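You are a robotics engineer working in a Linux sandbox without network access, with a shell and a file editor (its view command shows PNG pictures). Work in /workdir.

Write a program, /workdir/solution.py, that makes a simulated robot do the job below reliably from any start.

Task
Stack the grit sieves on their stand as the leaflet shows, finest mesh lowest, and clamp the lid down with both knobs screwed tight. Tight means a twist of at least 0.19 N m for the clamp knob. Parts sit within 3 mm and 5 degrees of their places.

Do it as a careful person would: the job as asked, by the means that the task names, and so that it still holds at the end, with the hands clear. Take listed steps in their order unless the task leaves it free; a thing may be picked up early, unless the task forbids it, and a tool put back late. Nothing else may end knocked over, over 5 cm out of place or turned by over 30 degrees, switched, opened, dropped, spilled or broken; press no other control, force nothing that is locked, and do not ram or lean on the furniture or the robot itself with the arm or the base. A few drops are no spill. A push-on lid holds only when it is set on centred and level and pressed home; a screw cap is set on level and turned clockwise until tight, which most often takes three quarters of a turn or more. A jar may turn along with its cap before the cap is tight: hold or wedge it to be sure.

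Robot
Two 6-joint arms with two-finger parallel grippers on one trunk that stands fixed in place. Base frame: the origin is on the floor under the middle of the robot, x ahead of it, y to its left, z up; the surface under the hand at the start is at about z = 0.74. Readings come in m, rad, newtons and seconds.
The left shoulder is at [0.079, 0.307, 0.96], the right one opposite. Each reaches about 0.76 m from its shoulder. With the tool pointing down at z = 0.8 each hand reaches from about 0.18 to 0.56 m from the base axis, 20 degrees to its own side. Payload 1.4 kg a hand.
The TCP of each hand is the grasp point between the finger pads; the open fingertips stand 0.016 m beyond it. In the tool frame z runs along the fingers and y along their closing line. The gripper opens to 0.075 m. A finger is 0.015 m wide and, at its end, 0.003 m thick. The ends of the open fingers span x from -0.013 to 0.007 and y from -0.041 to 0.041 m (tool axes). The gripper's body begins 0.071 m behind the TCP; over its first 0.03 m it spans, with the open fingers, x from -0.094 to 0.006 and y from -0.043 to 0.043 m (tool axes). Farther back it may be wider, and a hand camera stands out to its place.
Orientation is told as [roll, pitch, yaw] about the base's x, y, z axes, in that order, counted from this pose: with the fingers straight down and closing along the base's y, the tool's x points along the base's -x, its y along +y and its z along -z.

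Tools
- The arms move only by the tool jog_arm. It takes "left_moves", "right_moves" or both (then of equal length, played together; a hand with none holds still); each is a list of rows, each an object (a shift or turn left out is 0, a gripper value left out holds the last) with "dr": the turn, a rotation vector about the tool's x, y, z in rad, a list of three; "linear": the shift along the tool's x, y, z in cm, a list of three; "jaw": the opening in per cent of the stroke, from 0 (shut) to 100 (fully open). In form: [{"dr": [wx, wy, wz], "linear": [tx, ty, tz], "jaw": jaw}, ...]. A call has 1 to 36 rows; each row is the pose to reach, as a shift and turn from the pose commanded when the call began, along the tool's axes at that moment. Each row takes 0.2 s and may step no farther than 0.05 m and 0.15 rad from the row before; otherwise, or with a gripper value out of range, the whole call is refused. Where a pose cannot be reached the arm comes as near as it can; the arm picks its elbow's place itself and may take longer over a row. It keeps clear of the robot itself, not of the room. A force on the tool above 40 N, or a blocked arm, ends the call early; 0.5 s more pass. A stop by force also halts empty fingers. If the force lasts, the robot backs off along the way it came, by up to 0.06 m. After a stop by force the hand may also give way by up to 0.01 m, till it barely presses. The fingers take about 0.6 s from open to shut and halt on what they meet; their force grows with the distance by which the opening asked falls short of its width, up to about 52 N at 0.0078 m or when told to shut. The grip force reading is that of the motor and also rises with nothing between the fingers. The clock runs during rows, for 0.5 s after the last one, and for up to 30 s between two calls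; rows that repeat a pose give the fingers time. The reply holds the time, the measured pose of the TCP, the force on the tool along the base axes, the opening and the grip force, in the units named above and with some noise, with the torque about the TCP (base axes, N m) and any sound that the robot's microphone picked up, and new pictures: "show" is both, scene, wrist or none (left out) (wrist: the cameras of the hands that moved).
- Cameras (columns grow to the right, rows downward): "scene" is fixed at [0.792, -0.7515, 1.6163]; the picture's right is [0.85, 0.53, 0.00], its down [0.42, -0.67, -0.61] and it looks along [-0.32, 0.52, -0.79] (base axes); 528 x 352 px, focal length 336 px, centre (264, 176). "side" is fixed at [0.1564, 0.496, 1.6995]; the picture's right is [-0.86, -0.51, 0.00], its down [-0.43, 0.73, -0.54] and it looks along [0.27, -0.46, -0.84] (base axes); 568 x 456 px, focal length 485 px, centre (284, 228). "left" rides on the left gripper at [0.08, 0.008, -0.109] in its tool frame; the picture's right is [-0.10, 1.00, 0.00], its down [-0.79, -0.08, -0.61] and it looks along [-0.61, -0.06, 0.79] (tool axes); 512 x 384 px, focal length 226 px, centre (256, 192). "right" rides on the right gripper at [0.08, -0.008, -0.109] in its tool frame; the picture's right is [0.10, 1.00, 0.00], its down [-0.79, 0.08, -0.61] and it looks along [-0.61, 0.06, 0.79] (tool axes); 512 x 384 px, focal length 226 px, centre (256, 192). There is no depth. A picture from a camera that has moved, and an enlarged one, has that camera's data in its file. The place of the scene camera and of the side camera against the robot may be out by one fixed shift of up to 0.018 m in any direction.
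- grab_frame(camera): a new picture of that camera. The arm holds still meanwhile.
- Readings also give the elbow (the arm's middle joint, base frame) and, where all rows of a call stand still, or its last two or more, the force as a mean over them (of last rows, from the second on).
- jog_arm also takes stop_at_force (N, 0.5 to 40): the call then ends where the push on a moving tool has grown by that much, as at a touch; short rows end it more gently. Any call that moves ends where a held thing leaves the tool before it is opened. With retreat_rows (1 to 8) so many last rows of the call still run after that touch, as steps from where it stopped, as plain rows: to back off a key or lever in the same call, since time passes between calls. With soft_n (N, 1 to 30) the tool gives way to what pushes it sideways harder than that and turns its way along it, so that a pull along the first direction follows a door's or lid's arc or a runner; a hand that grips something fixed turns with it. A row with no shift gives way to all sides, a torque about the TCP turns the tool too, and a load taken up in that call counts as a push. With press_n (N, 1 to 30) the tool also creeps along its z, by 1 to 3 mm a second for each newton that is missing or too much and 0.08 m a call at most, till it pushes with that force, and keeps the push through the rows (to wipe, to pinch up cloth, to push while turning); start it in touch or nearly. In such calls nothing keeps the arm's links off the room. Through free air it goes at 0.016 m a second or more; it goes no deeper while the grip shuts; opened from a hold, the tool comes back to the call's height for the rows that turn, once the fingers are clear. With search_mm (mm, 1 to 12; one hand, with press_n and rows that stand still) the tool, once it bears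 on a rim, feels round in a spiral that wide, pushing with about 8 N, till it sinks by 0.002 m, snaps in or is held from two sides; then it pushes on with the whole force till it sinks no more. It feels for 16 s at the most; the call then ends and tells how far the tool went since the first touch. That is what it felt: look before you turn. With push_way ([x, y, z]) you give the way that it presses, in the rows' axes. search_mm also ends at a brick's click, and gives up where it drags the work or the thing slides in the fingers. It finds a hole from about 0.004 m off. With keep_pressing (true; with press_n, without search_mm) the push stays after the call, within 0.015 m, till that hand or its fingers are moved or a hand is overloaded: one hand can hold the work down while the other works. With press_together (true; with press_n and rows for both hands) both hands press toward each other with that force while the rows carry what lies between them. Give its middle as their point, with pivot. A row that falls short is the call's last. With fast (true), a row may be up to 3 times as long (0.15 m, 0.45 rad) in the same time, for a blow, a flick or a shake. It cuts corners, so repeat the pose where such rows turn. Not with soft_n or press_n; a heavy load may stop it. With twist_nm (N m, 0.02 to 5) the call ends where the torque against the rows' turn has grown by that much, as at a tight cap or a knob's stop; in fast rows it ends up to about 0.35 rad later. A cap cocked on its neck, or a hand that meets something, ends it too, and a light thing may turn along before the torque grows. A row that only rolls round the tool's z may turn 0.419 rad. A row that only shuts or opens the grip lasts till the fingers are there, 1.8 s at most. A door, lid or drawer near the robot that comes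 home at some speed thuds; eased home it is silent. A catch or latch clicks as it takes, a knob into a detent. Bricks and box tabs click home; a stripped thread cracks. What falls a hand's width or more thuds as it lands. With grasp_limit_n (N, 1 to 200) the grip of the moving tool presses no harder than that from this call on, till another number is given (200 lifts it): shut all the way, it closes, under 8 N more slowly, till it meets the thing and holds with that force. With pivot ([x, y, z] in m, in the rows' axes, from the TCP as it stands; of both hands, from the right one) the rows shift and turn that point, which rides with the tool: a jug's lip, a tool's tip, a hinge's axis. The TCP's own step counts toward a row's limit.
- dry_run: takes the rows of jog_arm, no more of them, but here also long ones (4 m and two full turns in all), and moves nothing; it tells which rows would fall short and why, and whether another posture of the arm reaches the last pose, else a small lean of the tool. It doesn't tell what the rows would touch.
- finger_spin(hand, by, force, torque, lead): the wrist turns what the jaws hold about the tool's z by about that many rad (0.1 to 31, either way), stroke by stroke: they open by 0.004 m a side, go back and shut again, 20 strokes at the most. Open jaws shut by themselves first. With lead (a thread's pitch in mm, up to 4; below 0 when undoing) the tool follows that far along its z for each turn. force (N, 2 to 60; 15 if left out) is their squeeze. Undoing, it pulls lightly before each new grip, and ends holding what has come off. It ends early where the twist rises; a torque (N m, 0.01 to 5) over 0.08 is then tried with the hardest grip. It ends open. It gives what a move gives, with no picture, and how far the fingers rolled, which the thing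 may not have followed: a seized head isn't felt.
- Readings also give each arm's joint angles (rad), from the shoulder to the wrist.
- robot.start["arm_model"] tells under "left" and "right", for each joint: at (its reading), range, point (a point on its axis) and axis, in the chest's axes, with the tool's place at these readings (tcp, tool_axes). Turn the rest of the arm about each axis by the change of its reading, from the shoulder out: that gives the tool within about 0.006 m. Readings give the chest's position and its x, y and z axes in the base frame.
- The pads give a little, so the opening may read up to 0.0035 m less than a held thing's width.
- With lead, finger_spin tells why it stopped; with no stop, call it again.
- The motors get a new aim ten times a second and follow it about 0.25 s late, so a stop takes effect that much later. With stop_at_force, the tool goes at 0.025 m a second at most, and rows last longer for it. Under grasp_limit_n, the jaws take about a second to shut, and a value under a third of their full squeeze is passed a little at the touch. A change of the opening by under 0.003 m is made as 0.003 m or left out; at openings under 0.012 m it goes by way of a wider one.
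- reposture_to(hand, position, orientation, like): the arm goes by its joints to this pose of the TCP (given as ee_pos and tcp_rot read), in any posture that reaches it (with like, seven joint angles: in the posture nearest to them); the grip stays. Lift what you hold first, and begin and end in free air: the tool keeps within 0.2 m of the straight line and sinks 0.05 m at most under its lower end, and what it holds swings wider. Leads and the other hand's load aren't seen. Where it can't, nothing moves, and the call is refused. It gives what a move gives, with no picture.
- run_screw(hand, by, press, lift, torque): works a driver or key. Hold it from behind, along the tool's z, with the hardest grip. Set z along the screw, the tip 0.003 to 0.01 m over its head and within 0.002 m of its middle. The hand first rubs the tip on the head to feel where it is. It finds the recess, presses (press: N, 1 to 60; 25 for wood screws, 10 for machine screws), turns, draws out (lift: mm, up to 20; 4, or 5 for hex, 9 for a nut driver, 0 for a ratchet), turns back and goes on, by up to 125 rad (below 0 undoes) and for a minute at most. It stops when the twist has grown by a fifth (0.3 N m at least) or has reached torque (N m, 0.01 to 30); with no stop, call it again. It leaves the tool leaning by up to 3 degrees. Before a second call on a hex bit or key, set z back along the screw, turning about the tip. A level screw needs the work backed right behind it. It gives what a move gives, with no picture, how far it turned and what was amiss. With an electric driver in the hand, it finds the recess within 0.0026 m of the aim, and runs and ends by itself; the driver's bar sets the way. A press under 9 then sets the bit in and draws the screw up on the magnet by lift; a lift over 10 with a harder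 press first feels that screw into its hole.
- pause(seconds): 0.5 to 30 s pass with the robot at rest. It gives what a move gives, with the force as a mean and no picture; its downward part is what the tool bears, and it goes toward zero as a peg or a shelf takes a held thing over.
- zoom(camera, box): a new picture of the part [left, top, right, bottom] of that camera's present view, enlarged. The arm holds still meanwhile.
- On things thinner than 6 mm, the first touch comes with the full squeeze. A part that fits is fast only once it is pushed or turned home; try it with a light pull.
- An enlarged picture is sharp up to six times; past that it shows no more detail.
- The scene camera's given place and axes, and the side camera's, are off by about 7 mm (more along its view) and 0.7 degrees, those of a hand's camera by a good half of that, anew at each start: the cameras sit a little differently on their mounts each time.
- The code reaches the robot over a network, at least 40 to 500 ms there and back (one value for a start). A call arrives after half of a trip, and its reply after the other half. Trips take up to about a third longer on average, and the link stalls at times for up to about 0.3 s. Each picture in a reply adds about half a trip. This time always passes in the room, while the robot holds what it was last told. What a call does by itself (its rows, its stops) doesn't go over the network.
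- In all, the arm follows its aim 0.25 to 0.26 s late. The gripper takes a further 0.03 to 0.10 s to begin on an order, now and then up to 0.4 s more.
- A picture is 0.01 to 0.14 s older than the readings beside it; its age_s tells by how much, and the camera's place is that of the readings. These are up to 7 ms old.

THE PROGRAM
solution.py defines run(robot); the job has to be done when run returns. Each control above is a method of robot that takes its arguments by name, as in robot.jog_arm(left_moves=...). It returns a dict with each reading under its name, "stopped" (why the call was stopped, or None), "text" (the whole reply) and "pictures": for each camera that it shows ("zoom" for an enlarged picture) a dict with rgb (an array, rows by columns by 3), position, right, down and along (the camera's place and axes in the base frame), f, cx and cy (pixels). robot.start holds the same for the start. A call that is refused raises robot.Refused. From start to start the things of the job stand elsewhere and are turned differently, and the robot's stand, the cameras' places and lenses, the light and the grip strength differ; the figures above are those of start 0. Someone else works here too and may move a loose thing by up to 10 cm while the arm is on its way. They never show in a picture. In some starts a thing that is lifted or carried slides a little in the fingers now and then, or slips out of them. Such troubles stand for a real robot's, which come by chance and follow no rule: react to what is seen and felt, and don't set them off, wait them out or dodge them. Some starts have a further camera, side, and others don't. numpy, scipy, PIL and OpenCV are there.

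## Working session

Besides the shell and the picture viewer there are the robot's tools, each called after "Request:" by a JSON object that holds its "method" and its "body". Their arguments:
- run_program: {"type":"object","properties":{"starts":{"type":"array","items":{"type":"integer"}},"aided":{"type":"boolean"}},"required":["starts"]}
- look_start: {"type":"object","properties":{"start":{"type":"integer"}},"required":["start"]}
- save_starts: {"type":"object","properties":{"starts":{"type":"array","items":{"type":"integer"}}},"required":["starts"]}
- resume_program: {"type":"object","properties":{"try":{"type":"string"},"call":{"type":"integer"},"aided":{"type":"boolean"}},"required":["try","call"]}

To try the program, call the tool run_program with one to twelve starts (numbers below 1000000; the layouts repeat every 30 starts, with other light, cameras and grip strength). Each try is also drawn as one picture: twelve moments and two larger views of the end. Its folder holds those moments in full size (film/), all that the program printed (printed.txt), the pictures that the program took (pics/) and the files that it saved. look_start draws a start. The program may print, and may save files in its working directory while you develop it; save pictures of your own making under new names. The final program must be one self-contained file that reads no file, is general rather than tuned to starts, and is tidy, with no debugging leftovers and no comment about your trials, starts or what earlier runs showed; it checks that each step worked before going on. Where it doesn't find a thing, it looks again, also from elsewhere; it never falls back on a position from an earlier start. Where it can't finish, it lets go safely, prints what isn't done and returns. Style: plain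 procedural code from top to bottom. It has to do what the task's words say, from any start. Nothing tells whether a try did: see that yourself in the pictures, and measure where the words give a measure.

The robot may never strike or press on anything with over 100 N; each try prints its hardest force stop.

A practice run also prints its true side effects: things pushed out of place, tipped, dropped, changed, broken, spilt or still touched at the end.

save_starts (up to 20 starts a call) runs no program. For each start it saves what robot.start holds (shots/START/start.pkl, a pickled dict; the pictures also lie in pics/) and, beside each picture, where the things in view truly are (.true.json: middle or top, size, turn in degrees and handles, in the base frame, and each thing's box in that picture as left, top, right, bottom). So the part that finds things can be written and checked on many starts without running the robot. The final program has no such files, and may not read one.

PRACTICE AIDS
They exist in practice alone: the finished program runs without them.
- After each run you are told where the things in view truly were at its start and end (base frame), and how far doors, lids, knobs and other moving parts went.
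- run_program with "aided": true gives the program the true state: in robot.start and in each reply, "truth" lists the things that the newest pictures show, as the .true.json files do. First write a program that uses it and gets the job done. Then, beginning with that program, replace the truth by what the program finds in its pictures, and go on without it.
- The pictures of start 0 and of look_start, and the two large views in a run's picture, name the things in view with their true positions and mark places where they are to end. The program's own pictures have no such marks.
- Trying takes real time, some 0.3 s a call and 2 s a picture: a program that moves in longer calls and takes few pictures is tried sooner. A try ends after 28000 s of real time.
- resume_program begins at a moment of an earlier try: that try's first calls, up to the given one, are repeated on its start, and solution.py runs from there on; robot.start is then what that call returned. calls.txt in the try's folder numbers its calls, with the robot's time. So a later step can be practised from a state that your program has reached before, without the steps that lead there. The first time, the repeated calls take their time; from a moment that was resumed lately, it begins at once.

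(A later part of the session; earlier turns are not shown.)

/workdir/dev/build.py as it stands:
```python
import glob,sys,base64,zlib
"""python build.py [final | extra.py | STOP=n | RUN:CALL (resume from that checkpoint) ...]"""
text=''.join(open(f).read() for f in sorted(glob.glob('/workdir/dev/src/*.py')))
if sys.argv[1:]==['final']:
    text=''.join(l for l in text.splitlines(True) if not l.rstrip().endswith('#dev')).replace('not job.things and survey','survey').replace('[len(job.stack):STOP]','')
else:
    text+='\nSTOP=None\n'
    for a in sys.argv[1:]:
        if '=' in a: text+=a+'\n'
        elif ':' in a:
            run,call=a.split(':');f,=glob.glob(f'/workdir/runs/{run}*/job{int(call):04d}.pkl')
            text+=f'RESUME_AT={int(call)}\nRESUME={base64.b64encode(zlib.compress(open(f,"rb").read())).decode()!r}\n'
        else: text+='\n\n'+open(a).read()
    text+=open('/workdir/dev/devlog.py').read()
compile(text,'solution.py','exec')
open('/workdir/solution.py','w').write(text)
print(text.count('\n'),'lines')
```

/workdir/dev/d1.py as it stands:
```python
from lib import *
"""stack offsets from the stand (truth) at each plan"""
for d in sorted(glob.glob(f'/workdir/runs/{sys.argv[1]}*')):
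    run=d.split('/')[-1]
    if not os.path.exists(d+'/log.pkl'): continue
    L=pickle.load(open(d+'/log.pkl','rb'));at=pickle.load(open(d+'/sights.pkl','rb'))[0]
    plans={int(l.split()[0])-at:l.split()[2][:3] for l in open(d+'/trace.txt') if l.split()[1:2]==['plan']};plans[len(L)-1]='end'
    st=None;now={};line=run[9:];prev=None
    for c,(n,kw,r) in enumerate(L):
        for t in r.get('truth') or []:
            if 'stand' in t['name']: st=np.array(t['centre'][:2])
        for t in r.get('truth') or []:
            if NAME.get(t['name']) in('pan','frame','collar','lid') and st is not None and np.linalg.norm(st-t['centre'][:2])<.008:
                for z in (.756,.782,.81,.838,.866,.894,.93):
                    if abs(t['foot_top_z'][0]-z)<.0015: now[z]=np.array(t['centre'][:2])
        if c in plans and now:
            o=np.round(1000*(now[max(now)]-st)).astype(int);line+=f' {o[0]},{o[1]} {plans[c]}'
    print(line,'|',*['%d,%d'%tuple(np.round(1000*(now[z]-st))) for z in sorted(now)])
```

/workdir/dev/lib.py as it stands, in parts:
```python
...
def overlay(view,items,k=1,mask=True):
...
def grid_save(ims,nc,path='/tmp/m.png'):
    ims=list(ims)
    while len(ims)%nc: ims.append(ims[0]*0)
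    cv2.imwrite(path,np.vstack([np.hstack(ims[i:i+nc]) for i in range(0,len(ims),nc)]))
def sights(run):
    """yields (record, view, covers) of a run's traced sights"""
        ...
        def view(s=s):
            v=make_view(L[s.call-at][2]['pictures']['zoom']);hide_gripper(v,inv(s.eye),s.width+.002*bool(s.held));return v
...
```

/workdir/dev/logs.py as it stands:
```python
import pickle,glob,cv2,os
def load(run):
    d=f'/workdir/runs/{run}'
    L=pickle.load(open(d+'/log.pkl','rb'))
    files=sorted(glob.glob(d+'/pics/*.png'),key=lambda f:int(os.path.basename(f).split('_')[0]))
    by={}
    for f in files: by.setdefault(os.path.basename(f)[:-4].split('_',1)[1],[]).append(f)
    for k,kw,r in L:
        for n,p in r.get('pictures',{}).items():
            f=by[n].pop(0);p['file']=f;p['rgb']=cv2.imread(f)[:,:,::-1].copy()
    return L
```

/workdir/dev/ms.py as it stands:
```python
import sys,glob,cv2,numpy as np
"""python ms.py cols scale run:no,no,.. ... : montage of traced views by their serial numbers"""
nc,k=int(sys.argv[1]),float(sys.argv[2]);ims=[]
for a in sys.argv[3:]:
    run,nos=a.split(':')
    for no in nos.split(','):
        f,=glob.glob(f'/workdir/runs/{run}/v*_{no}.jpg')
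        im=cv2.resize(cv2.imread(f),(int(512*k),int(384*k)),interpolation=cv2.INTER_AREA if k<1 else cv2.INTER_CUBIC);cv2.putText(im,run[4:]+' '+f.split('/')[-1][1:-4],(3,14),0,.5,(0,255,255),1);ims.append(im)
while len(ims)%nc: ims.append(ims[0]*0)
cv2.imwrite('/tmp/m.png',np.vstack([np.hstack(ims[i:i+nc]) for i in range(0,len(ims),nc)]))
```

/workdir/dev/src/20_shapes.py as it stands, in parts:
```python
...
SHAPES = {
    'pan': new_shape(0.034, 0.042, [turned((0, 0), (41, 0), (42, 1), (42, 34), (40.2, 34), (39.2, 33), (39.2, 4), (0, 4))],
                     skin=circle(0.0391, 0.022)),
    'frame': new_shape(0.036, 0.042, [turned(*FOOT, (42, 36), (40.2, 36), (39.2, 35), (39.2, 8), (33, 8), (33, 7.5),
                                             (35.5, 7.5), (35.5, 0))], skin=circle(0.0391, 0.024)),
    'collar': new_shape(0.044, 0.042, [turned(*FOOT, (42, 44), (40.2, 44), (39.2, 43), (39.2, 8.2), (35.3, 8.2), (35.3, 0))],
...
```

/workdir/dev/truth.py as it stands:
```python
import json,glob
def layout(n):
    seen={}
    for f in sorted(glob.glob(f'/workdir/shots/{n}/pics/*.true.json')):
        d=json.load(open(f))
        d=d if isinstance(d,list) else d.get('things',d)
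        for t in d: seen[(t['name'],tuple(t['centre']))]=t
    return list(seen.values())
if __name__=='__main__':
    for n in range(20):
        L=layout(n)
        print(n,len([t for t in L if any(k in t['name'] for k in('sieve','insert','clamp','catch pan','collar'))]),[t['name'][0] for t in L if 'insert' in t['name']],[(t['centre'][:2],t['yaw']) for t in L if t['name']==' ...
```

```bash
cd /workdir/dev; export OMP_NUM_THREADS=1; python d1.py 021_start45; for r in 026_start127:4 021_start47:5 021_start48:5 021_start34:5; do run=${r%:*}; n=${r#*:}; l=$(grep -n ' lean ' ../runs/$run/trace.txt | sed -n ${n}p | cut -d: -f1); echo == $run; sed -n "$((l-8)),$((l+6))p" ../runs/$run/trace.txt | cut -c1-170; done
```

```text
45 1,0 fra 0,0 red -1,0 fra 2,5 yel 2,5 fra 2,5 fra 0,1 gre 0,1 fra 0,-1 blu 0,0 col 1,0 lid 0,0 bar 0,0 bar -3,0 end | 0,0 1,0 1,1 0,0 -1,1 -2,1 -3,0
== 026_start127
261   see frame sc 0.49 sh 0.84 d [-0 -0 0] tilt 0.4 sd [0.1 0.1 0.1] v0261_127.jpg
261   see frame sc 0.37 sh 0.43 d [0.1 0.5 -0.1] tilt 0.4 sd [0.1 0.1 0.1] v0261_128.jpg
261 miss [-0.1 -0.4 0.2] tilt 0.386 yaw 0.101
262   jog l 6 None {'stop_at_force': 12} err [-0.2 -0.2 1.5] F [-0.8 0.7 0] M [0.02 0.07 0] w 2.8 
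263   see frame sc 0.47 sh 0.75 d [0.2 -0.2 -0.1] tilt 0.4 sd [0.1 0.1 0.1] v0263_129.jpg
263   see frame sc 0.47 sh 0.75 d [0.2 -0.2 -0.1] tilt 0.4 sd [0.1 0.1 0.1] v0263_130.jpg
263 down [0.4 -0.5 0.6] tilt 0.426
264   see stand sc 0.36 sh 0.12 d [3.0 -5.2 0.6] tilt 0.2 sd [0.1 0.2 0.2] v0264_131.jpg
264 lean [3.2 -3.2 0]
265   jog l 4 None  err [-1.1 1.4 -1.2] F [-1.0 0.1 -1.4] M [0.02 0.08 -0.01] w 2.8 
266   jog l 4 None  err [0.2 0.4 0.1] F [-1.4 0 -0.8] M [0.02 -0.01 0.01] w 2.8 
267   jog l 4 None  err [0.2 0.4 0.1] F [-2.0 0.6 -1.0] M [-0.02 0.02 -0.01] w 2.8 
268   jog l 4 0.022  err [1.0 -0.1 0.5] F [-0.5 0.2 -0.5] M [-0.01 0.05 0.01] w 21.6 
269   jog l 4 None  err [1.4 -1.3 -0] F [-0.1 -0.6 -0.4] M [-0.06 -0.03 0.02] w 21.6 
270   see frame sc 0.49 sh 0.95 d [0 -0.2 0.7] tilt 0.0 sd [0.1 0.1 0.1] v0270_132.jpg
== 021_start47
311   see collar sc 0.42 sh 0.83 d [0.1 -0 -0] tilt 0.1 sd [0.1 0.1 0.1] v0311_157.jpg
311   see frame sc 0.53 sh 0.36 d [0.7 0.6 -1.2] tilt 0.3 sd [0.1 0.1 0.2] v0311_158.jpg
311 miss [-0.2 0.5 0.2] tilt 0.122 yaw 0.402
312   jog l 6 None {'stop_at_force': 12} err [-0.4 0.2 1.2] F [1.4 -0.5 3.5] M [0.08 0.03 0] w 2.4 
313   see collar sc 0.48 sh 0.77 d [0.2 0 -0] tilt 0.2 sd [0.1 0.1 0.1] v0313_159.jpg
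313   see collar sc 0.48 sh 0.77 d [0.2 0 -0] tilt 0.2 sd [0.1 0.1 0.1] v0313_160.jpg
313 down [-0.3 0.8 0.2] tilt 0.192
314   see stand sc 0.39 sh 0.22 d [4.0 -0.6 -0.6] tilt 0.4 sd [0.2 0.1 0.4] v0314_161.jpg
314 lean [4.2 -1.8 -0]
315   jog l 4 None  err [-1.0 0.3 -0.8] F [-0.4 -0.8 0.1] M [0.01 0 -0.02] w 2.4 
316   jog l 4 None  err [-0.1 -0.5 -0.2] F [-1.6 0.3 0] M [0.01 -0.03 0.02] w 2.4 
317   jog l 4 0.022  err [0.5 -0.3 0.2] F [-1.5 0.2 -0.6] M [0.01 -0.02 -0.03] w 21.6 
318   jog l 4 None  err [1.1 -0.6 -1.2] F [-0.6 0.7 -0.7] M [-0.03 0.04 0.02] w 21.6 
319   see collar sc 0.51 sh 0.82 d [-0.2 -0.3 0.4] tilt 0.1 sd [0.1 0.1 0.1] v0319_162.jpg
319 plan lid right stops 0 ease 0.642 0.547 pitch 50.0 off [-0.009 0] to [0.501 0.14 0.93]
== 021_start48
315   see collar sc 0.55 sh 0.81 d [-0.1 0 0] tilt 0.2 sd [0.1 0 0.1] v0315_157.jpg
315   see frame sc 0.58 sh 0.31 d [0 0.5 -0] tilt 0.1 sd [0.1 0 0.2] v0315_158.jpg
315 miss [0.1 -0 -0.8] tilt 0.16 yaw -0.211
316   jog l 6 None {'stop_at_force': 12} err [1.6 0 0.9] F [-1.5 -0.3 4.5] M [0.2 0.17 0.08] w 2.3 
317   see collar sc 0.61 sh 0.67 d [-1.9 0.3 0.6] tilt 0.2 sd [0.1 0 0.1] v0317_159.jpg
317   see collar sc 0.61 sh 0.67 d [-1.9 0.3 0.6] tilt 0.2 sd [0.1 0 0.1] v0317_160.jpg
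317 down [-0.5 0.5 0.5] tilt 0.208
318   see stand sc 0.45 sh 0.15 d [-1.5 -1.1 -0.1] tilt 0.1 sd [0.3 0.1 0.1] v0318_161.jpg
318 lean [0.213 -0.017 -0]
319   jog l 4 0.022  err [-0.4 -0.4 -0.8] F [1.0 0.2 0.4] M [-0.01 -0.01 0] w 21.5 
320   jog l 4 None  err [1.0 0.2 -0.3] F [-1.3 0.8 -0.5] M [-0.04 0.01 -0.04] w 21.5 
321   see collar sc 0.49 sh 0.90 d [2.5 -0.7 0.4] tilt 0.1 sd [0.1 0.1 0.1] v0321_162.jpg
321 plan lid right stops 0 ease 0.836 0.838 pitch 45.0 off [-0.008 0] to [0.557 0.004 0.93]
322   jog l 26 None  err [2.5 0.4 3.0] F [0.7 -0.2 0.6] M [0.01 0.01 0] w 21.5 
323   jog r 15 0.04  err [-1.4 0.3 0.2] F [-0.3 -0.3 -0.1] M [0.01 0 -0.01] w 40.2 
== 021_start34
329   see collar sc 0.51 sh 0.75 d [0 -0 -0] tilt 0.1 sd [0.1 0.1 0.1] v0329_173.jpg
329   see frame sc 0.54 sh 0.22 d [1.3 -0.3 -0.6] tilt 0.5 sd [0.2 0.1 0.3] v0329_174.jpg
329 miss [-0.2 0.1 -0.1] tilt 0.064 yaw 0.124
330   jog r 6 None {'stop_at_force': 12} err [0.1 0.3 1.8] F [-0.4 -0.4 2.1] M [0.09 0.11 0.04] w 2.1 
331   see collar sc 0.54 sh 0.56 d [-0.9 -0.3 0.5] tilt 0.1 sd [0.1 0.1 0.1] v0331_175.jpg
331   see collar sc 0.54 sh 0.55 d [-0.9 -0.3 0.5] tilt 0.1 sd [0.1 0.1 0.1] v0331_176.jpg
331 down [-0.7 -0.2 1.5] tilt 0.138
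332   see stand sc 0.33 sh 0.19 d [-0.1 0.1 -0] tilt 0.3 sd [0.4 0.2 0.2] v0332_177.jpg
332 lean [-0.278 -0.268 -0]
333   jog r 4 0.022  err [0.2 1.1 -0.4] F [-0.8 -0.5 -0.2] M [0.05 0.01 -0.04] w 22.1 
334   jog r 4 None  err [0.3 0.2 -0.7] F [0 -0.1 -0.2] M [0 -0.01 0.02] w 22.1 
335   see collar sc 0.44 sh 0.84 d [1.2 1.0 1.2] tilt 0.2 sd [0.1 0.1 0.1] v0335_178.jpg
335 plan lid right stops 0 ease 0.59 0.772 pitch 50.0 off [-0.009 0] to [0.492 -0.283 0.93]
336   jog r 17 0.04  err [-2.3 0.3 2.2] F [-1.3 1.5 0.7] M [0.01 0 -0.01] w 40.3 
338   see lid sc 0.66 sh 0.82 d [-3.2 -1.4 2.9] tilt 0.4 sd [0.1 0.1 0.1] v0338_179.jpg
```

```bash
cd /workdir/dev; python ms.py 2 1.5 026_start127:131 021_start47:161 021_start48:161 021_start34:177; grep -n "plan bar" ../runs/021_start45/trace.txt; awk '/plan bar/{c++} c>=2' ../runs/021_start45/trace.txt | cut -c1-150 | tail -42
```

```text
476:352 plan bar left stops 1 ease 0.627 0.7 pitch 40.0 off [-0.068 0] to [0.588 0.001 0.96]
500:371 plan bar left stops 0 ease 0.558 0.461 pitch 80.0 off [-0.069 0] to [0.59 -0 0.961]
444   jog l 4 None  err [0.1 -0.1 -0] F [1.2 -0.1 -1.3] M [0.11 -0.02 -0.05] w 23.4 
445   see bar sc 0.85 sh 0.59 d [-0 -0.1 -0] tilt 0.3 sd [0.1 0.3 0.1] v0445_228.jpg
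445   see bar sc 0.85 sh 0.59 d [-0 -0.1 -0] tilt 0.3 sd [0.1 0.3 0.1] v0445_229.jpg
445 miss [-0.1 -0.2 -0.3] tilt 0.268 yaw -0.152
446   jog l 5 None {'stop_at_force': 12} err [1.7 -1.4 4.9] F [-0.3 -0.6 -1.2] M [0 -0.01 0.01] w 23.4 
446 rock [0.7 -1.7 4.9]
447   jog l 12 None  err [0 -0.2 0.6] F [0.5 -0.1 -0.9] M [0.02 -0.04 0.02] w 23.4 
448   see bar sc 0.87 sh 0.53 d [0 -0.2 -0.2] tilt 2.1 sd [0 0.3 0.2] v0448_230.jpg
448   see bar sc 0.87 sh 0.53 d [0 -0.2 -0.2] tilt 2.1 sd [0 0.3 0.2] v0448_231.jpg
448 down [0.6 -1.2 4.3] tilt 2.1
449   jog l 3 None  err [-1.6 -0.5 -6.2] F [0.1 0.6 -1.6] M [0.08 -0.01 -0.01] w 23.4 
450   jog l 3 None  err [-0.5 -0.1 3.2] F [-0.9 -0.3 -1.6] M [0.1 -0.01 -0.02] w 23.4 
450 aside [-0 -0 -0]
451   jog l 3 None  err [0.2 0.5 0.2] F [-1.8 -0.5 -1.0] M [0.11 0.03 0.02] w 23.4 
452   jog l 3 None  err [-0 0.7 0.2] F [-0.7 0.9 -1.7] M [0.08 0.02 0] w 23.4 
453   see stand sc 0.57 sh 0.12 d [-3.7 -0.3 0.1] tilt 0.2 sd [0.3 0.4 0.1] v0453_232.jpg
454   jog l 3 None  err [0.7 0 -2.4] F [1.2 -0.5 -2.0] M [0.13 0 -0.02] w 23.4 
455   see bar sc 0.77 sh 0.73 d [-0 0.4 0.4] tilt 0.6 sd [0.1 0.3 0.1] v0455_233.jpg
455   see bar sc 0.77 sh 0.73 d [-0 0.4 0.4] tilt 0.6 sd [0.1 0.3 0.1] v0455_234.jpg
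455 miss [-0.2 -2.7 12.5] tilt 0.589 yaw 0.508
456   jog l 6 None  err [0.6 -1.8 2.8] F [0.7 -0.1 -0.8] M [0.08 0.01 -0.01] w 23.4 
457   jog l 4 None  err [1.0 0.6 -1.2] F [0 -0.2 -1.4] M [0.09 -0.02 0.04] w 23.4 
458   jog l 4 None  err [-0.1 1.2 -1.7] F [-0.3 -0.1 -1.6] M [0.05 -0.01 0.02] w 23.4 
459   see bar sc 0.86 sh 0.53 d [0.1 -0.1 -0.3] tilt 0.4 sd [0.1 0.3 0.1] v0459_235.jpg
459   see bar sc 0.86 sh 0.54 d [0.1 -0.1 -0.3] tilt 0.3 sd [0.1 0.3 0.1] v0459_236.jpg
459 miss [-0.5 0.5 -2.1] tilt 0.365 yaw -0.0255
460   jog l 4 None  err [-0.2 0 -0.2] F [0.4 -0.3 -1.8] M [0.1 0.03 0.03] w 23.4 
461   see bar sc 0.82 sh 0.58 d [-0 -0.1 -0] tilt 0.3 sd [0.1 0.3 0.2] v0461_237.jpg
461   see bar sc 0.83 sh 0.58 d [-0 -0 -0] tilt 0.3 sd [0.1 0.3 0.2] v0461_238.jpg
461 miss [-0.5 -0.1 -0.6] tilt 0.269 yaw -0.081
462   jog l 5 None {'stop_at_force': 12} err [0.7 -0.6 8.9] F [0.1 0.8 0.7] M [0.11 0 0.03] w 23.4 
462 rock [-0.4 -1.0 8.8]
463   jog l 12 None  err [-0.8 -0.3 0.9] F [1.8 1.9 1.7] M [0.13 0.06 -0.02] w 23.4 
464   see bar sc 0.83 sh 0.47 d [-0 -0.1 -0.1] tilt 1.4 sd [0.1 0.3 0.1] v0464_239.jpg
464   see bar sc 0.83 sh 0.47 d [-0 -0.1 -0.1] tilt 1.4 sd [0.1 0.3 0.1] v0464_240.jpg
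464 down [-2.5 -0.4 9.0] tilt 1.4
465   jog l 3 None  err [-1.2 -0.2 -9.0] F [0.4 -0.1 -1.2] M [0.1 -0.02 0.01] w 23.4 
466   jog l 28 None {'stop_at_force': 6} err [0 -0 247.6] F [-0.2 0.2 2.9] M [0.08 0 -0.01] w 23.4 stopped in row 3 (left hand): the force on the tool
467   jog l 4 0.0394  err [-0.4 0.7 -0.6] F [0.3 -0.3 0.4] M [-0.02 -0.02 -0.01] w 39.4 
468   jog l 8 None  err [1.1 -2.4 -0.1] F [1.7 0 0.6] M [0.01 -0.02 -0.06] w 39.4 
469   jog l 25 None  err [1.3 -1.7 2.6] F [-0.4 0 0.9] M [-0.03 -0.04 -0.02] w 39.4 
469 real time 1343.9 cpu 114.1
```

View /tmp/m.png

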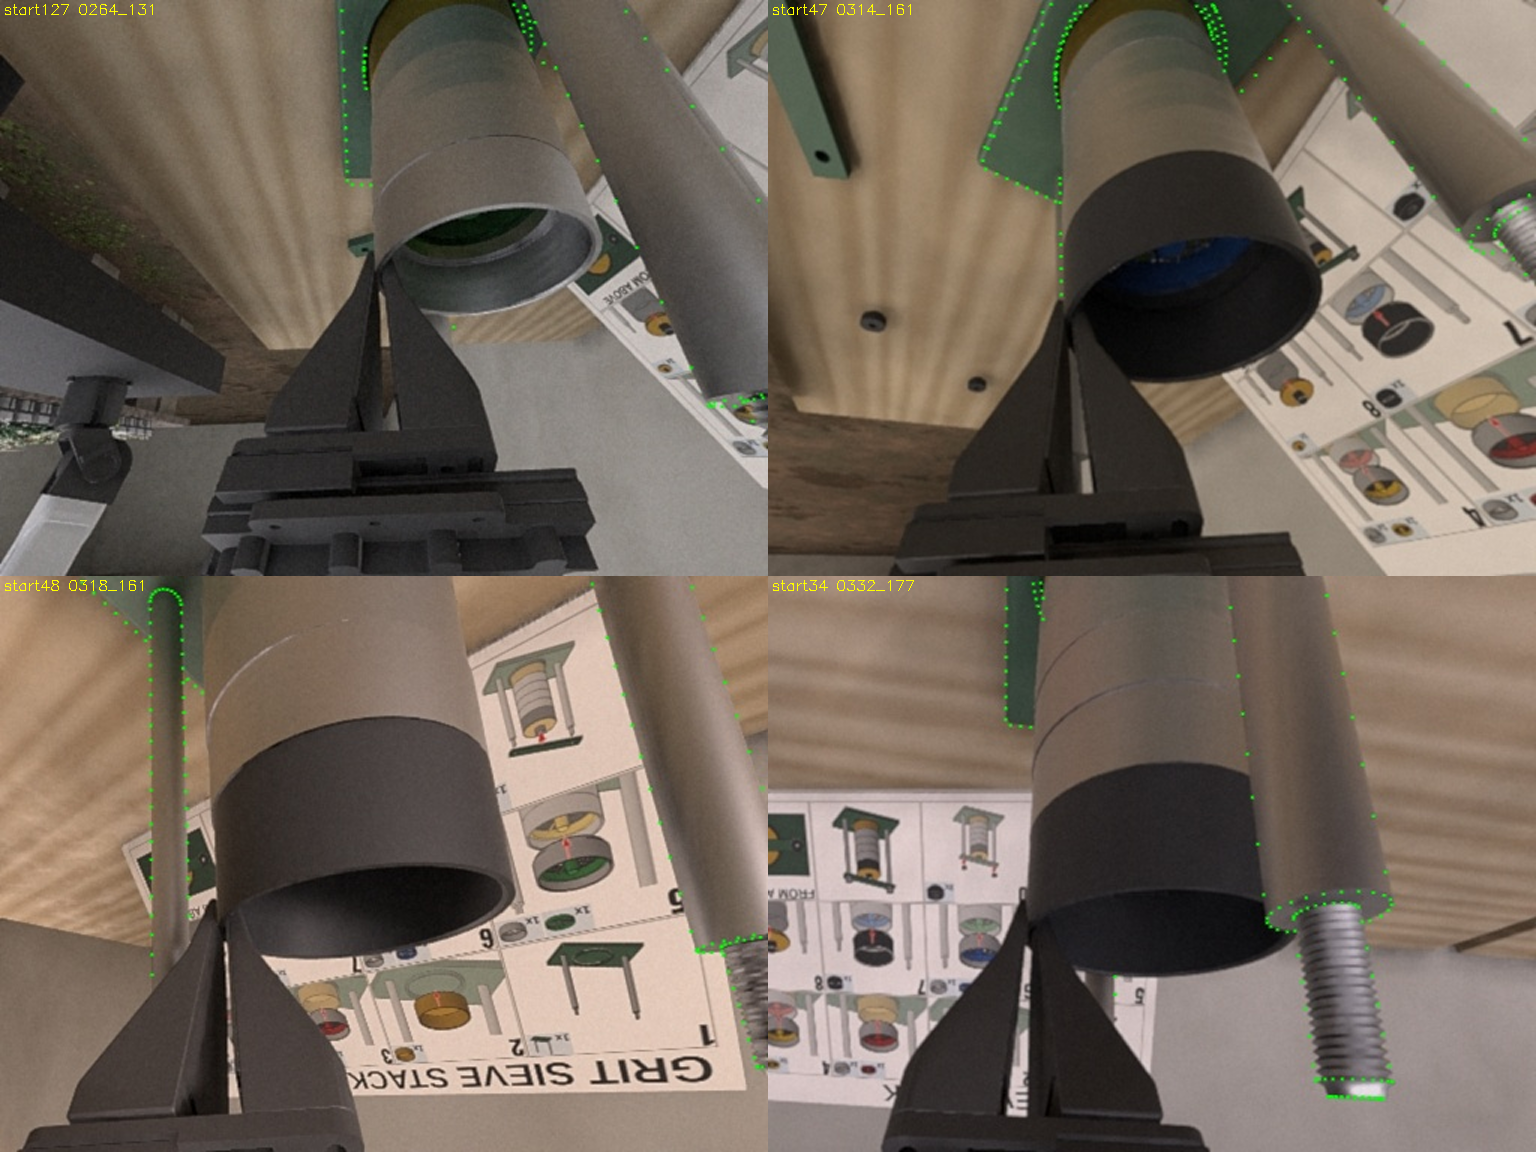

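```bash
cd /workdir/dev; python build.py; wc -l ../solution.py; cat st.py | head -40; df -h /workdir | tail -1
```

```text
1745 lines
1745 ../solution.py
import sys,glob,re
"""python st.py RUN : one line per part"""
for d in sorted(glob.glob(f'/workdir/runs/{sys.argv[1]}*')):
    print('==',d.split('/')[-1],open(d+'/printed.txt').read().strip()[-100:]);line=''
    for l in open(d+'/trace.txt'):
        if re.match(r'\d+   ',l):
            if 'stopped' in l and 'left the tool' not in l and 'torque' not in l: line+=' STOP'
            if 'see' in l and 'none' in l: line+=' none'
            continue
        w=l.split()
        if len(w)<2: continue
        if w[1]=='plan':
            m=re.search(r'plan (.*) (left|right) stops (\d).*pitch (\S+)',l)
            if line: print(line)
            line=f'{w[0]:>4} {m[1][:6]:6} {m[2][0]}{m[4].split(".")[0]:2}'+('*' if m[3]!='0' else ' ')
        elif w[1]=='miss': line+=' m'
        elif w[1] in('lean','down'): line+=' '+w[1][0]+re.search(r'\[.*\]',l)[0]+(w[-1][:3] if w[1]=='down' else '')
        elif w[1] in('DROPPED','NOT','SOUND','real','Traceback','FALLEN','INJECT','TIGHT','turned','REFUSED'): line+=' '+' '.join(w[1:])[:70]
        elif w[1]=='MOVED':
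            a,b=[[float(x) for x in g.split()] for g in re.findall(r'\[(.*?)\]',l)];line+=' MOVED(%s %d)'%(w[2],1000*((a[0]-b[0])**2+(a[1]-b[1])**2)**.5)
    print(line)
/dev/vda        252G  3.4G   78G   5% /
```

Request:
{"method": "run_program", "body": {"starts": [24,28], "aided": true}}

```text
start 24: the program ran to its end; ended at 854 s after 363 calls; force stops 0; side effects: none; picture: runs/029_start24/film.png
truly, at the start (base frame, m): sieve stand middle [0.457, 0.158, 0.863], turned -90.0 degrees; catch pan middle [0.296, 0.306, 0.757], turned -114.0 degrees; sieve frame middle [0.543, 0.324, 0.758], turned 0.0 degrees; red mesh insert middle [0.546, -0.006, 0.752], turned 0.0 degrees; sieve frame middle [0.532, 0.432, 0.758], turned 81.0 degrees; yellow mesh insert middle [0.396, -0.049, 0.752], turned -35.0 degrees; sieve frame middle [0.575, 0.539, 0.758], turned -4.0 degrees; green mesh insert middle [0.258, -0.082, 0.752], turned -18.0 degrees; sieve frame middle [0.397, 0.442, 0.758], turned -106.0 degrees; blue mesh insert middle [0.543, -0.18, 0.752], turned 168.0 degrees; filling collar middle [0.386, 0.571, 0.762], turned 30.0 degrees; sieve lid middle [0.35, -0.231, 0.755], turned 161.0 degrees; clamp bar middle [0.286, 0.138, 0.746], turned 46.0 degrees; clamp knob middle [0.251, -0.368, 0.747], turned 168.0 degrees; clamp knob middle [0.328, -0.39, 0.747], turned 27.0 degrees
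truly, at the end (base frame, m): sieve stand middle [0.457, 0.158, 0.863], turned -90.0 degrees; catch pan middle [0.458, 0.158, 0.773], turned 151.0 degrees; sieve frame middle [0.457, 0.159, 0.8], turned -51.0 degrees; red mesh insert middle [0.458, 0.158, 0.802], turned -8.0 degrees; sieve frame middle [0.457, 0.159, 0.828], turned -20.0 degrees; yellow mesh insert middle [0.457, 0.158, 0.83], turned 2.0 degrees; sieve frame middle [0.457, 0.159, 0.884], turned -90.0 degrees; green mesh insert middle [0.457, 0.158, 0.858], turned 34.0 degrees; sieve frame middle [0.457, 0.159, 0.856], turned 161.0 degrees; blue mesh insert middle [0.457, 0.16, 0.886], turned -162.0 degrees; filling collar middle [0.386, 0.571, 0.762], turned 30.0 degrees; sieve lid middle [0.35, -0.231, 0.755], turned 161.0 degrees; clamp bar middle [0.286, 0.138, 0.746], turned 46.0 degrees; clamp knob middle [0.251, -0.368, 0.747], turned 168.0 degrees; clamp knob middle [0.328, -0.39, 0.747], turned 27.0 degrees
Not done, could not seat the blue insert. Left to do: seat the blue insert, seat the collar, seat the lid, seat the bar, seat the knob, seat the knob, tighten the knobs.

start 28: the program ran to its end; ended at 1526 s after 711 calls; force stops 0; side effects: none; picture: runs/029_start28/film.png
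truly, at the start (base frame, m): sieve stand middle [0.516, -0.098, 0.863], turned -89.0 degrees; catch pan middle [0.42, 0.075, 0.757], turned -97.0 degrees; sieve frame middle [0.577, 0.068, 0.758], turned 4.0 degrees; red mesh insert middle [0.451, -0.286, 0.752], turned -68.0 degrees; sieve frame middle [0.618, 0.199, 0.758], turned -67.0 degrees; yellow mesh insert middle [0.342, -0.425, 0.752], turned -150.0 degrees; sieve frame middle [0.457, 0.378, 0.758], turned -161.0 degrees; green mesh insert middle [0.464, -0.565, 0.752], turned 108.0 degrees; sieve frame middle [0.301, 0.125, 0.758], turned -100.0 degrees; blue mesh insert middle [0.627, -0.356, 0.752], turned 29.0 degrees; filling collar middle [0.472, 0.241, 0.762], turned -1.0 degrees; sieve lid middle [0.638, -0.583, 0.755], turned 82.0 degrees; clamp bar middle [0.327, -0.104, 0.746], turned 58.0 degrees; clamp knob middle [0.324, -0.243, 0.747], turned 41.0 degrees; clamp knob middle [0.314, -0.323, 0.747], turned 3.0 degrees; small blue echeveria middle [0.386, 0.771, 0.77], turned -90.0 degrees
truly, at the end (base frame, m): sieve stand middle [0.516, -0.098, 0.863], turned -89.0 degrees; catch pan middle [0.516, -0.099, 0.773], turned -111.0 degrees; sieve frame middle [0.517, -0.099, 0.8], turned 16.0 degrees; red mesh insert middle [0.517, -0.099, 0.802], turned -60.0 degrees; sieve frame middle [0.517, -0.097, 0.856], turned -113.0 degrees; yellow mesh insert middle [0.515, -0.098, 0.83], turned -113.0 degrees; sieve frame middle [0.517, -0.098, 0.884], turned 143.0 degrees; green mesh insert middle [0.516, -0.097, 0.858], turned 153.0 degrees; sieve frame middle [0.516, -0.098, 0.828], turned -110.0 degrees; blue mesh insert middle [0.518, -0.097, 0.886], turned 59.0 degrees; filling collar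 middle [0.516, -0.098, 0.916], turned -25.0 degrees; sieve lid middle [0.516, -0.099, 0.945], turned 134.0 degrees; clamp bar middle [0.516, -0.098, 0.967], turned -89.0 degrees; clamp knob middle [0.517, -0.176, 0.98], turned 2.0 degrees; clamp knob middle [0.515, -0.02, 0.98], turned 51.0 degrees
A knob bears a twist of 0.35 N m.
A knob bears a twist of 0.33 N m.
The sieves are stacked and clamped.
```

```bash
cd /workdir/dev; python st.py 029; awk '/plan blue/{c++} c>=1' ../runs/029_start24/trace.txt | cut -c1-150 | head -44; python c5.py 029 v | head -2; python d1.py 029
```

```text
== 029_start24 nsert, seat the collar, seat the lid, seat the bar, seat the knob, seat the knob, tighten the knobs.
  48 pan    l30  m m m d[0.1 1.2 -0.1]0.1
  70 frame  l30  m m m m m d[-0 -0.8 2.2]0.3 l[-0.205 1.5 -0]
 106 red in l35  m m d[0.9 -0.8 1.1]0.2
 126 frame  l30  m m m m d[0.6 -0.1 0.6]0.1 l[-0.99 1.7 -0]
 159 yellow l15  m m d[0.1 0.1 1.3]0.2
 178 frame  l30  m m m d[0.7 -0.6 -0.1]0.0 l[-0.79 -0.306 0]
 204 green  l10  m m d[0.4 -0 1.1]0.4
 224 frame  l30  m m d[1.1 -0.2 0.1]0.0 l[-0.198 -0.238 0]
 246 blue i r45  m m m d[-0.3 0.9 1.6]0.2 real time 935.8 cpu 199.5
== 029_start28 nob bears a twist of 0.35 N m.
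A knob bears a twist of 0.33 N m.
The sieves are stacked and clamped.
  48 pan    l35  m m d[0.1 -0.8 2.5]0.6
  70 frame  l35  m m m d[0.4 0.4 2.1]0.0 l[0.007 0.392 0]
  94 red in r15  m m m d[0.6 -0 1.0]0.1
 119 frame  r30  MOVED(frame 66)
 126 frame  l35  m m d[0.5 0.3 -0]0.0 l[-1.1 0.555 -0]
 151 yellow r20  m m d[-1.4 -0.5 1.4]0.2
 172 frame  l35  m m m m d[0.4 0.5 0.6]0.2 l[-1.0 -0.194 -0]
 204 green  r20  m m m m m d[0.1 -0.7 0.7]0.2
 239 frame  l40  m m m m d[0.6 -0.8 0.2]0.0 l[0.347 1.2 -0]
 271 blue i r30  m m d[0.6 0.5 1.3]0.0
 294 collar l45  m m m d[0.5 -0.9 0.2]0.3 l[-2.6 0.1 -0]
 324 lid    r45  m m d[-0.2 0.7 0.3]0.1 l[-0.229 -1.1 0]
 350 bar    r30* d[0.2 -0.1 0.1]0.2
 368 bar    l60  m m m m d[0.5 -4.0 -0.2]0.2 d[0.1 -4.0 -1.0]0.4
 400 knob   r30  m m d[0 0.4 -0]0.1
 422 knob   r40  m m m m m d[-0 -0.4 0.3]0.2
 455 tighte r30  TIGHT turns 6.0 idle 0.0258 [0.315 0.355] [-2.0 -0.2 2.1]
 573 tighte l45  TIGHT turns 6.1 idle 0.0268 [0.33 0.332] [0.6 -1.4 1.1] real time 3731.1 cpu 120.0
246 plan blue insert right stops 0 ease 0.828 0.677 pitch 45.0 off [-0.008 0] to [0.458 0.152 0.874]
247   jog l 22 None  err [-0.1 0.5 -1.7] F [-0.2 -0.5 0.1] M [0 0 0.04] w 21.5 
248   jog r 20 0.03  err [0.1 -0.4 0.2] F [-0.2 0.1 0.3] M [0 0.01 0.02] w 29.6 
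249   flat bar 0.337
250   see blue insert sc 0.60 sh 0.99 d [-0.2 -1.9 2.9] tilt 0.2 sd [0.1 0 0.1] v0250_124.jpg
251   jog r 7 None  err [0.8 -0.3 1.4] F [-0.8 -0.4 0.5] M [0.01 0 0.03] w 29.6 
252   see blue insert sc 0.57 sh 1.00 d [-0.4 0.4 1.6] tilt 0.2 sd [0.1 0 0] v0252_125.jpg
253   jog r 1 None  err [-0 -1.1 -0.9] F [-0.3 0.8 -0.1] M [0.01 -0.02 0.02] w 29.6 
254   jog r 5 None {'stop_at_force': 12} err [0.2 0 0.5] F [0.8 -0.6 0.7] M [0.01 -0.01 0.03] w 29.6 
255   jog r 4 0  err [-0.6 0.5 -0.4] F [-0.7 0.1 1.1] M [0.02 0 0.06] w 12.6 
255 width 12.6
256   jog r 9 None  err [0.3 0.1 -1.9] F [0.1 0.3 -1.5] M [-0.03 0.01 0.03] w 12.6 
257   see blue insert sc 0.53 sh 0.87 d [0.5 0.3 0.4] tilt 0.3 sd [0.1 0 0] v0257_126.jpg
257   see blue insert sc 0.53 sh 0.87 d [0.5 0.3 0.4] tilt 0.3 sd [0.1 0 0] v0257_127.jpg
258   jog r 21 None  err [-0.9 -0.4 0.5] F [-1.3 -1.3 -0.6] M [0.01 0.01 -0.03] w 12.6 
259   see blue insert sc 0.44 sh 0.86 d [0.3 0.1 -0.2] tilt 0.0 sd [0.1 0.1 0.1] v0259_128.jpg
259   see blue insert sc 0.44 sh 0.86 d [0.3 0.1 -0.2] tilt 0.0 sd [0.1 0.1 0.1] v0259_129.jpg
259   see frame sc 0.36 sh 0.69 d [-1.4 0.9 -0] tilt 0.2 sd [0.1 0.1 0.1] v0259_130.jpg
259 miss [0.8 -1.3 11.7] tilt 0.0317 yaw 0.104
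260   jog r 5 None  err [-0.8 -1.0 -1.4] F [1.1 0.9 0.2] M [-0.01 0.01 0.02] w 12.6 
261   jog r 4 None  err [0.3 -0.6 -1.6] F [1.2 1.0 -0.6] M [-0.02 0.01 0.02] w 12.6 
262   jog r 4 None  err [0.3 1.2 2.9] F [-0.9 -2.0 0.3] M [-0.01 -0.02 0] w 12.6 
263   see blue insert sc 0.42 sh 0.86 d [-0.1 -0.1 0] tilt 0.5 sd [0.1 0.1 0.1] v0263_131.jpg
263   see blue insert sc 0.42 sh 0.86 d [-0.1 -0.1 0] tilt 0.5 sd [0.1 0.1 0.1] v0263_132.jpg
263   see frame sc 0.39 sh 0.66 d [-1.5 1.1 -0] tilt 0.3 sd [0.1 0.1 0.1] v0263_133.jpg
263 miss [1.0 0.8 2.8] tilt 0.519 yaw -0.285
264   jog r 4 None  err [0.3 0.4 0.4] F [-0.6 -1.2 -0.3] M [-0.01 0 0.01] w 12.6 
265   jog r 4 None  err [0.6 -1.1 -1.7] F [0.2 0.5 0.1] M [0.03 0 0.02] w 12.6 
266   jog r 4 None  err [-0.2 0.1 -0.5] F [-0.2 0.8 0.4] M [-0.03 0.03 -0.02] w 12.6 
267   see blue insert sc 0.44 sh 0.87 d [-0.1 -0.1 -0] tilt 0.2 sd [0.1 0.1 0] v0267_134.jpg
267   see blue insert sc 0.44 sh 0.87 d [-0.1 -0.1 -0] tilt 0.2 sd [0.1 0.1 0] v0267_135.jpg
267   see frame sc 0.43 sh 0.63 d [-1.4 0.6 0.2] tilt 0.3 sd [0.1 0.1 0.1] v0267_136.jpg
267 miss [-0.3 0.3 -0.8] tilt 0.163 yaw -0.0893
268   jog r 11 None {'stop_at_force': 12} err [-0 0.7 2.6] F [0.5 0.6 -0.4] M [-0.01 0.01 -0.02] w 12.6 
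268 down [-0.3 0.9 1.6] tilt 0.225
269   jog r 4 0.03  err [0 0 0.2] F [0.6 -0.5 -0.1] M [0 -0.02 0.01] w 30.3 
270   jog r 6 None  err [0.8 0.8 0.5] F [-0.6 -1.1 -0.6] M [0.02 -0.02 -0.04] w 30.3 
271   see blue insert sc 0.29 sh 0.39 d [-1.3 1.0 0.4] tilt 1.7 sd [0.5 0.2 0.2] v0271_137.jpg
272   jog r 6 None  err [-0.8 -0.4 -0.5] F [-0.3 -1.4 -0.3] M [0 0.01 0.03] w 30.3 
273   see blue insert sc 0.23 sh 0.61 d [-2.7 1.5 1.3] tilt 1.5 sd [0.2 0.1 0.2] v0273_138.jpg
274   flat bar 0.194
275   jog r 29 None  err [0.6 -0.3 4.2] F [0.9 -0.2 0.1] M [-0.01 0.02 0.01] w 30.3 
276   jog l 19 0.075  err [0.7 0.4 -1.0] F [-1.0 0 -0.1] M [-0.01 0.02 -0.04] w 75.1 
278   flat bar 0.239
start24  (-0.3 +0.9) (-0.7 +0.2) (-0.5 +0.5) (-0.2 +1.1)
start28  (+0.4 -0.4) (+0.9 +0.3) (+0.1 -0.1) (+0.9 +1.0) (-0.6 -0.2) (-0.2 +0.0)
24 1,1 fra 1,-1 red 1,-1 fra 0,1 yel 0,1 fra 0,1 gre 0,1 fra 1,1 blu 0,1 end | 1,0 0,1 0,1 0,1 0,1
28 2,-1 fra 2,-1 red 2,-1 fra 2,-1 fra 1,0 yel 1,0 fra -2,0 gre -2,0 fra 1,2 blu 1,2 col 0,0 lid 0,-1 bar 0,-1 bar 0,-1 kno 0,-1 kno 0,-1 tig 0,-1 tig 0,-1 end | 0,-1 1,-1 0,0 1,1 1,0 0,0 0,-1
```

```bash
cd /workdir/dev; export OMP_NUM_THREADS=1; cat > c6.py <<'E'
from lib import *
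"""seat checks of inserts in dev runs with pics"""
ims=[]
for d in sorted(glob.glob('/workdir/runs/'+sys.argv[1]+'*')):
    run=d.split('/')[-1]
    for s in sights(run):
        if 'insert' in s.name and not s.held and s.T[2,3]>.78:
            v=s.view();im=overlay(v,[(SHAPES['insert'],s.fit.T,(0,255,0),s.cov)] if len(sys.argv)>2 else [],mask=False)
            cv2.putText(im,'%s %s %.2f'%(run[9:],s.name,s.fit.score),(3,16),0,.6,(0,255,255),2);ims.append(cv2.resize(im,None,fx=.75,fy=.75,interpolation=cv2.INTER_AREA))
grid_save(ims,4)
E
python c6.py 029
```

```text
(no output)
```

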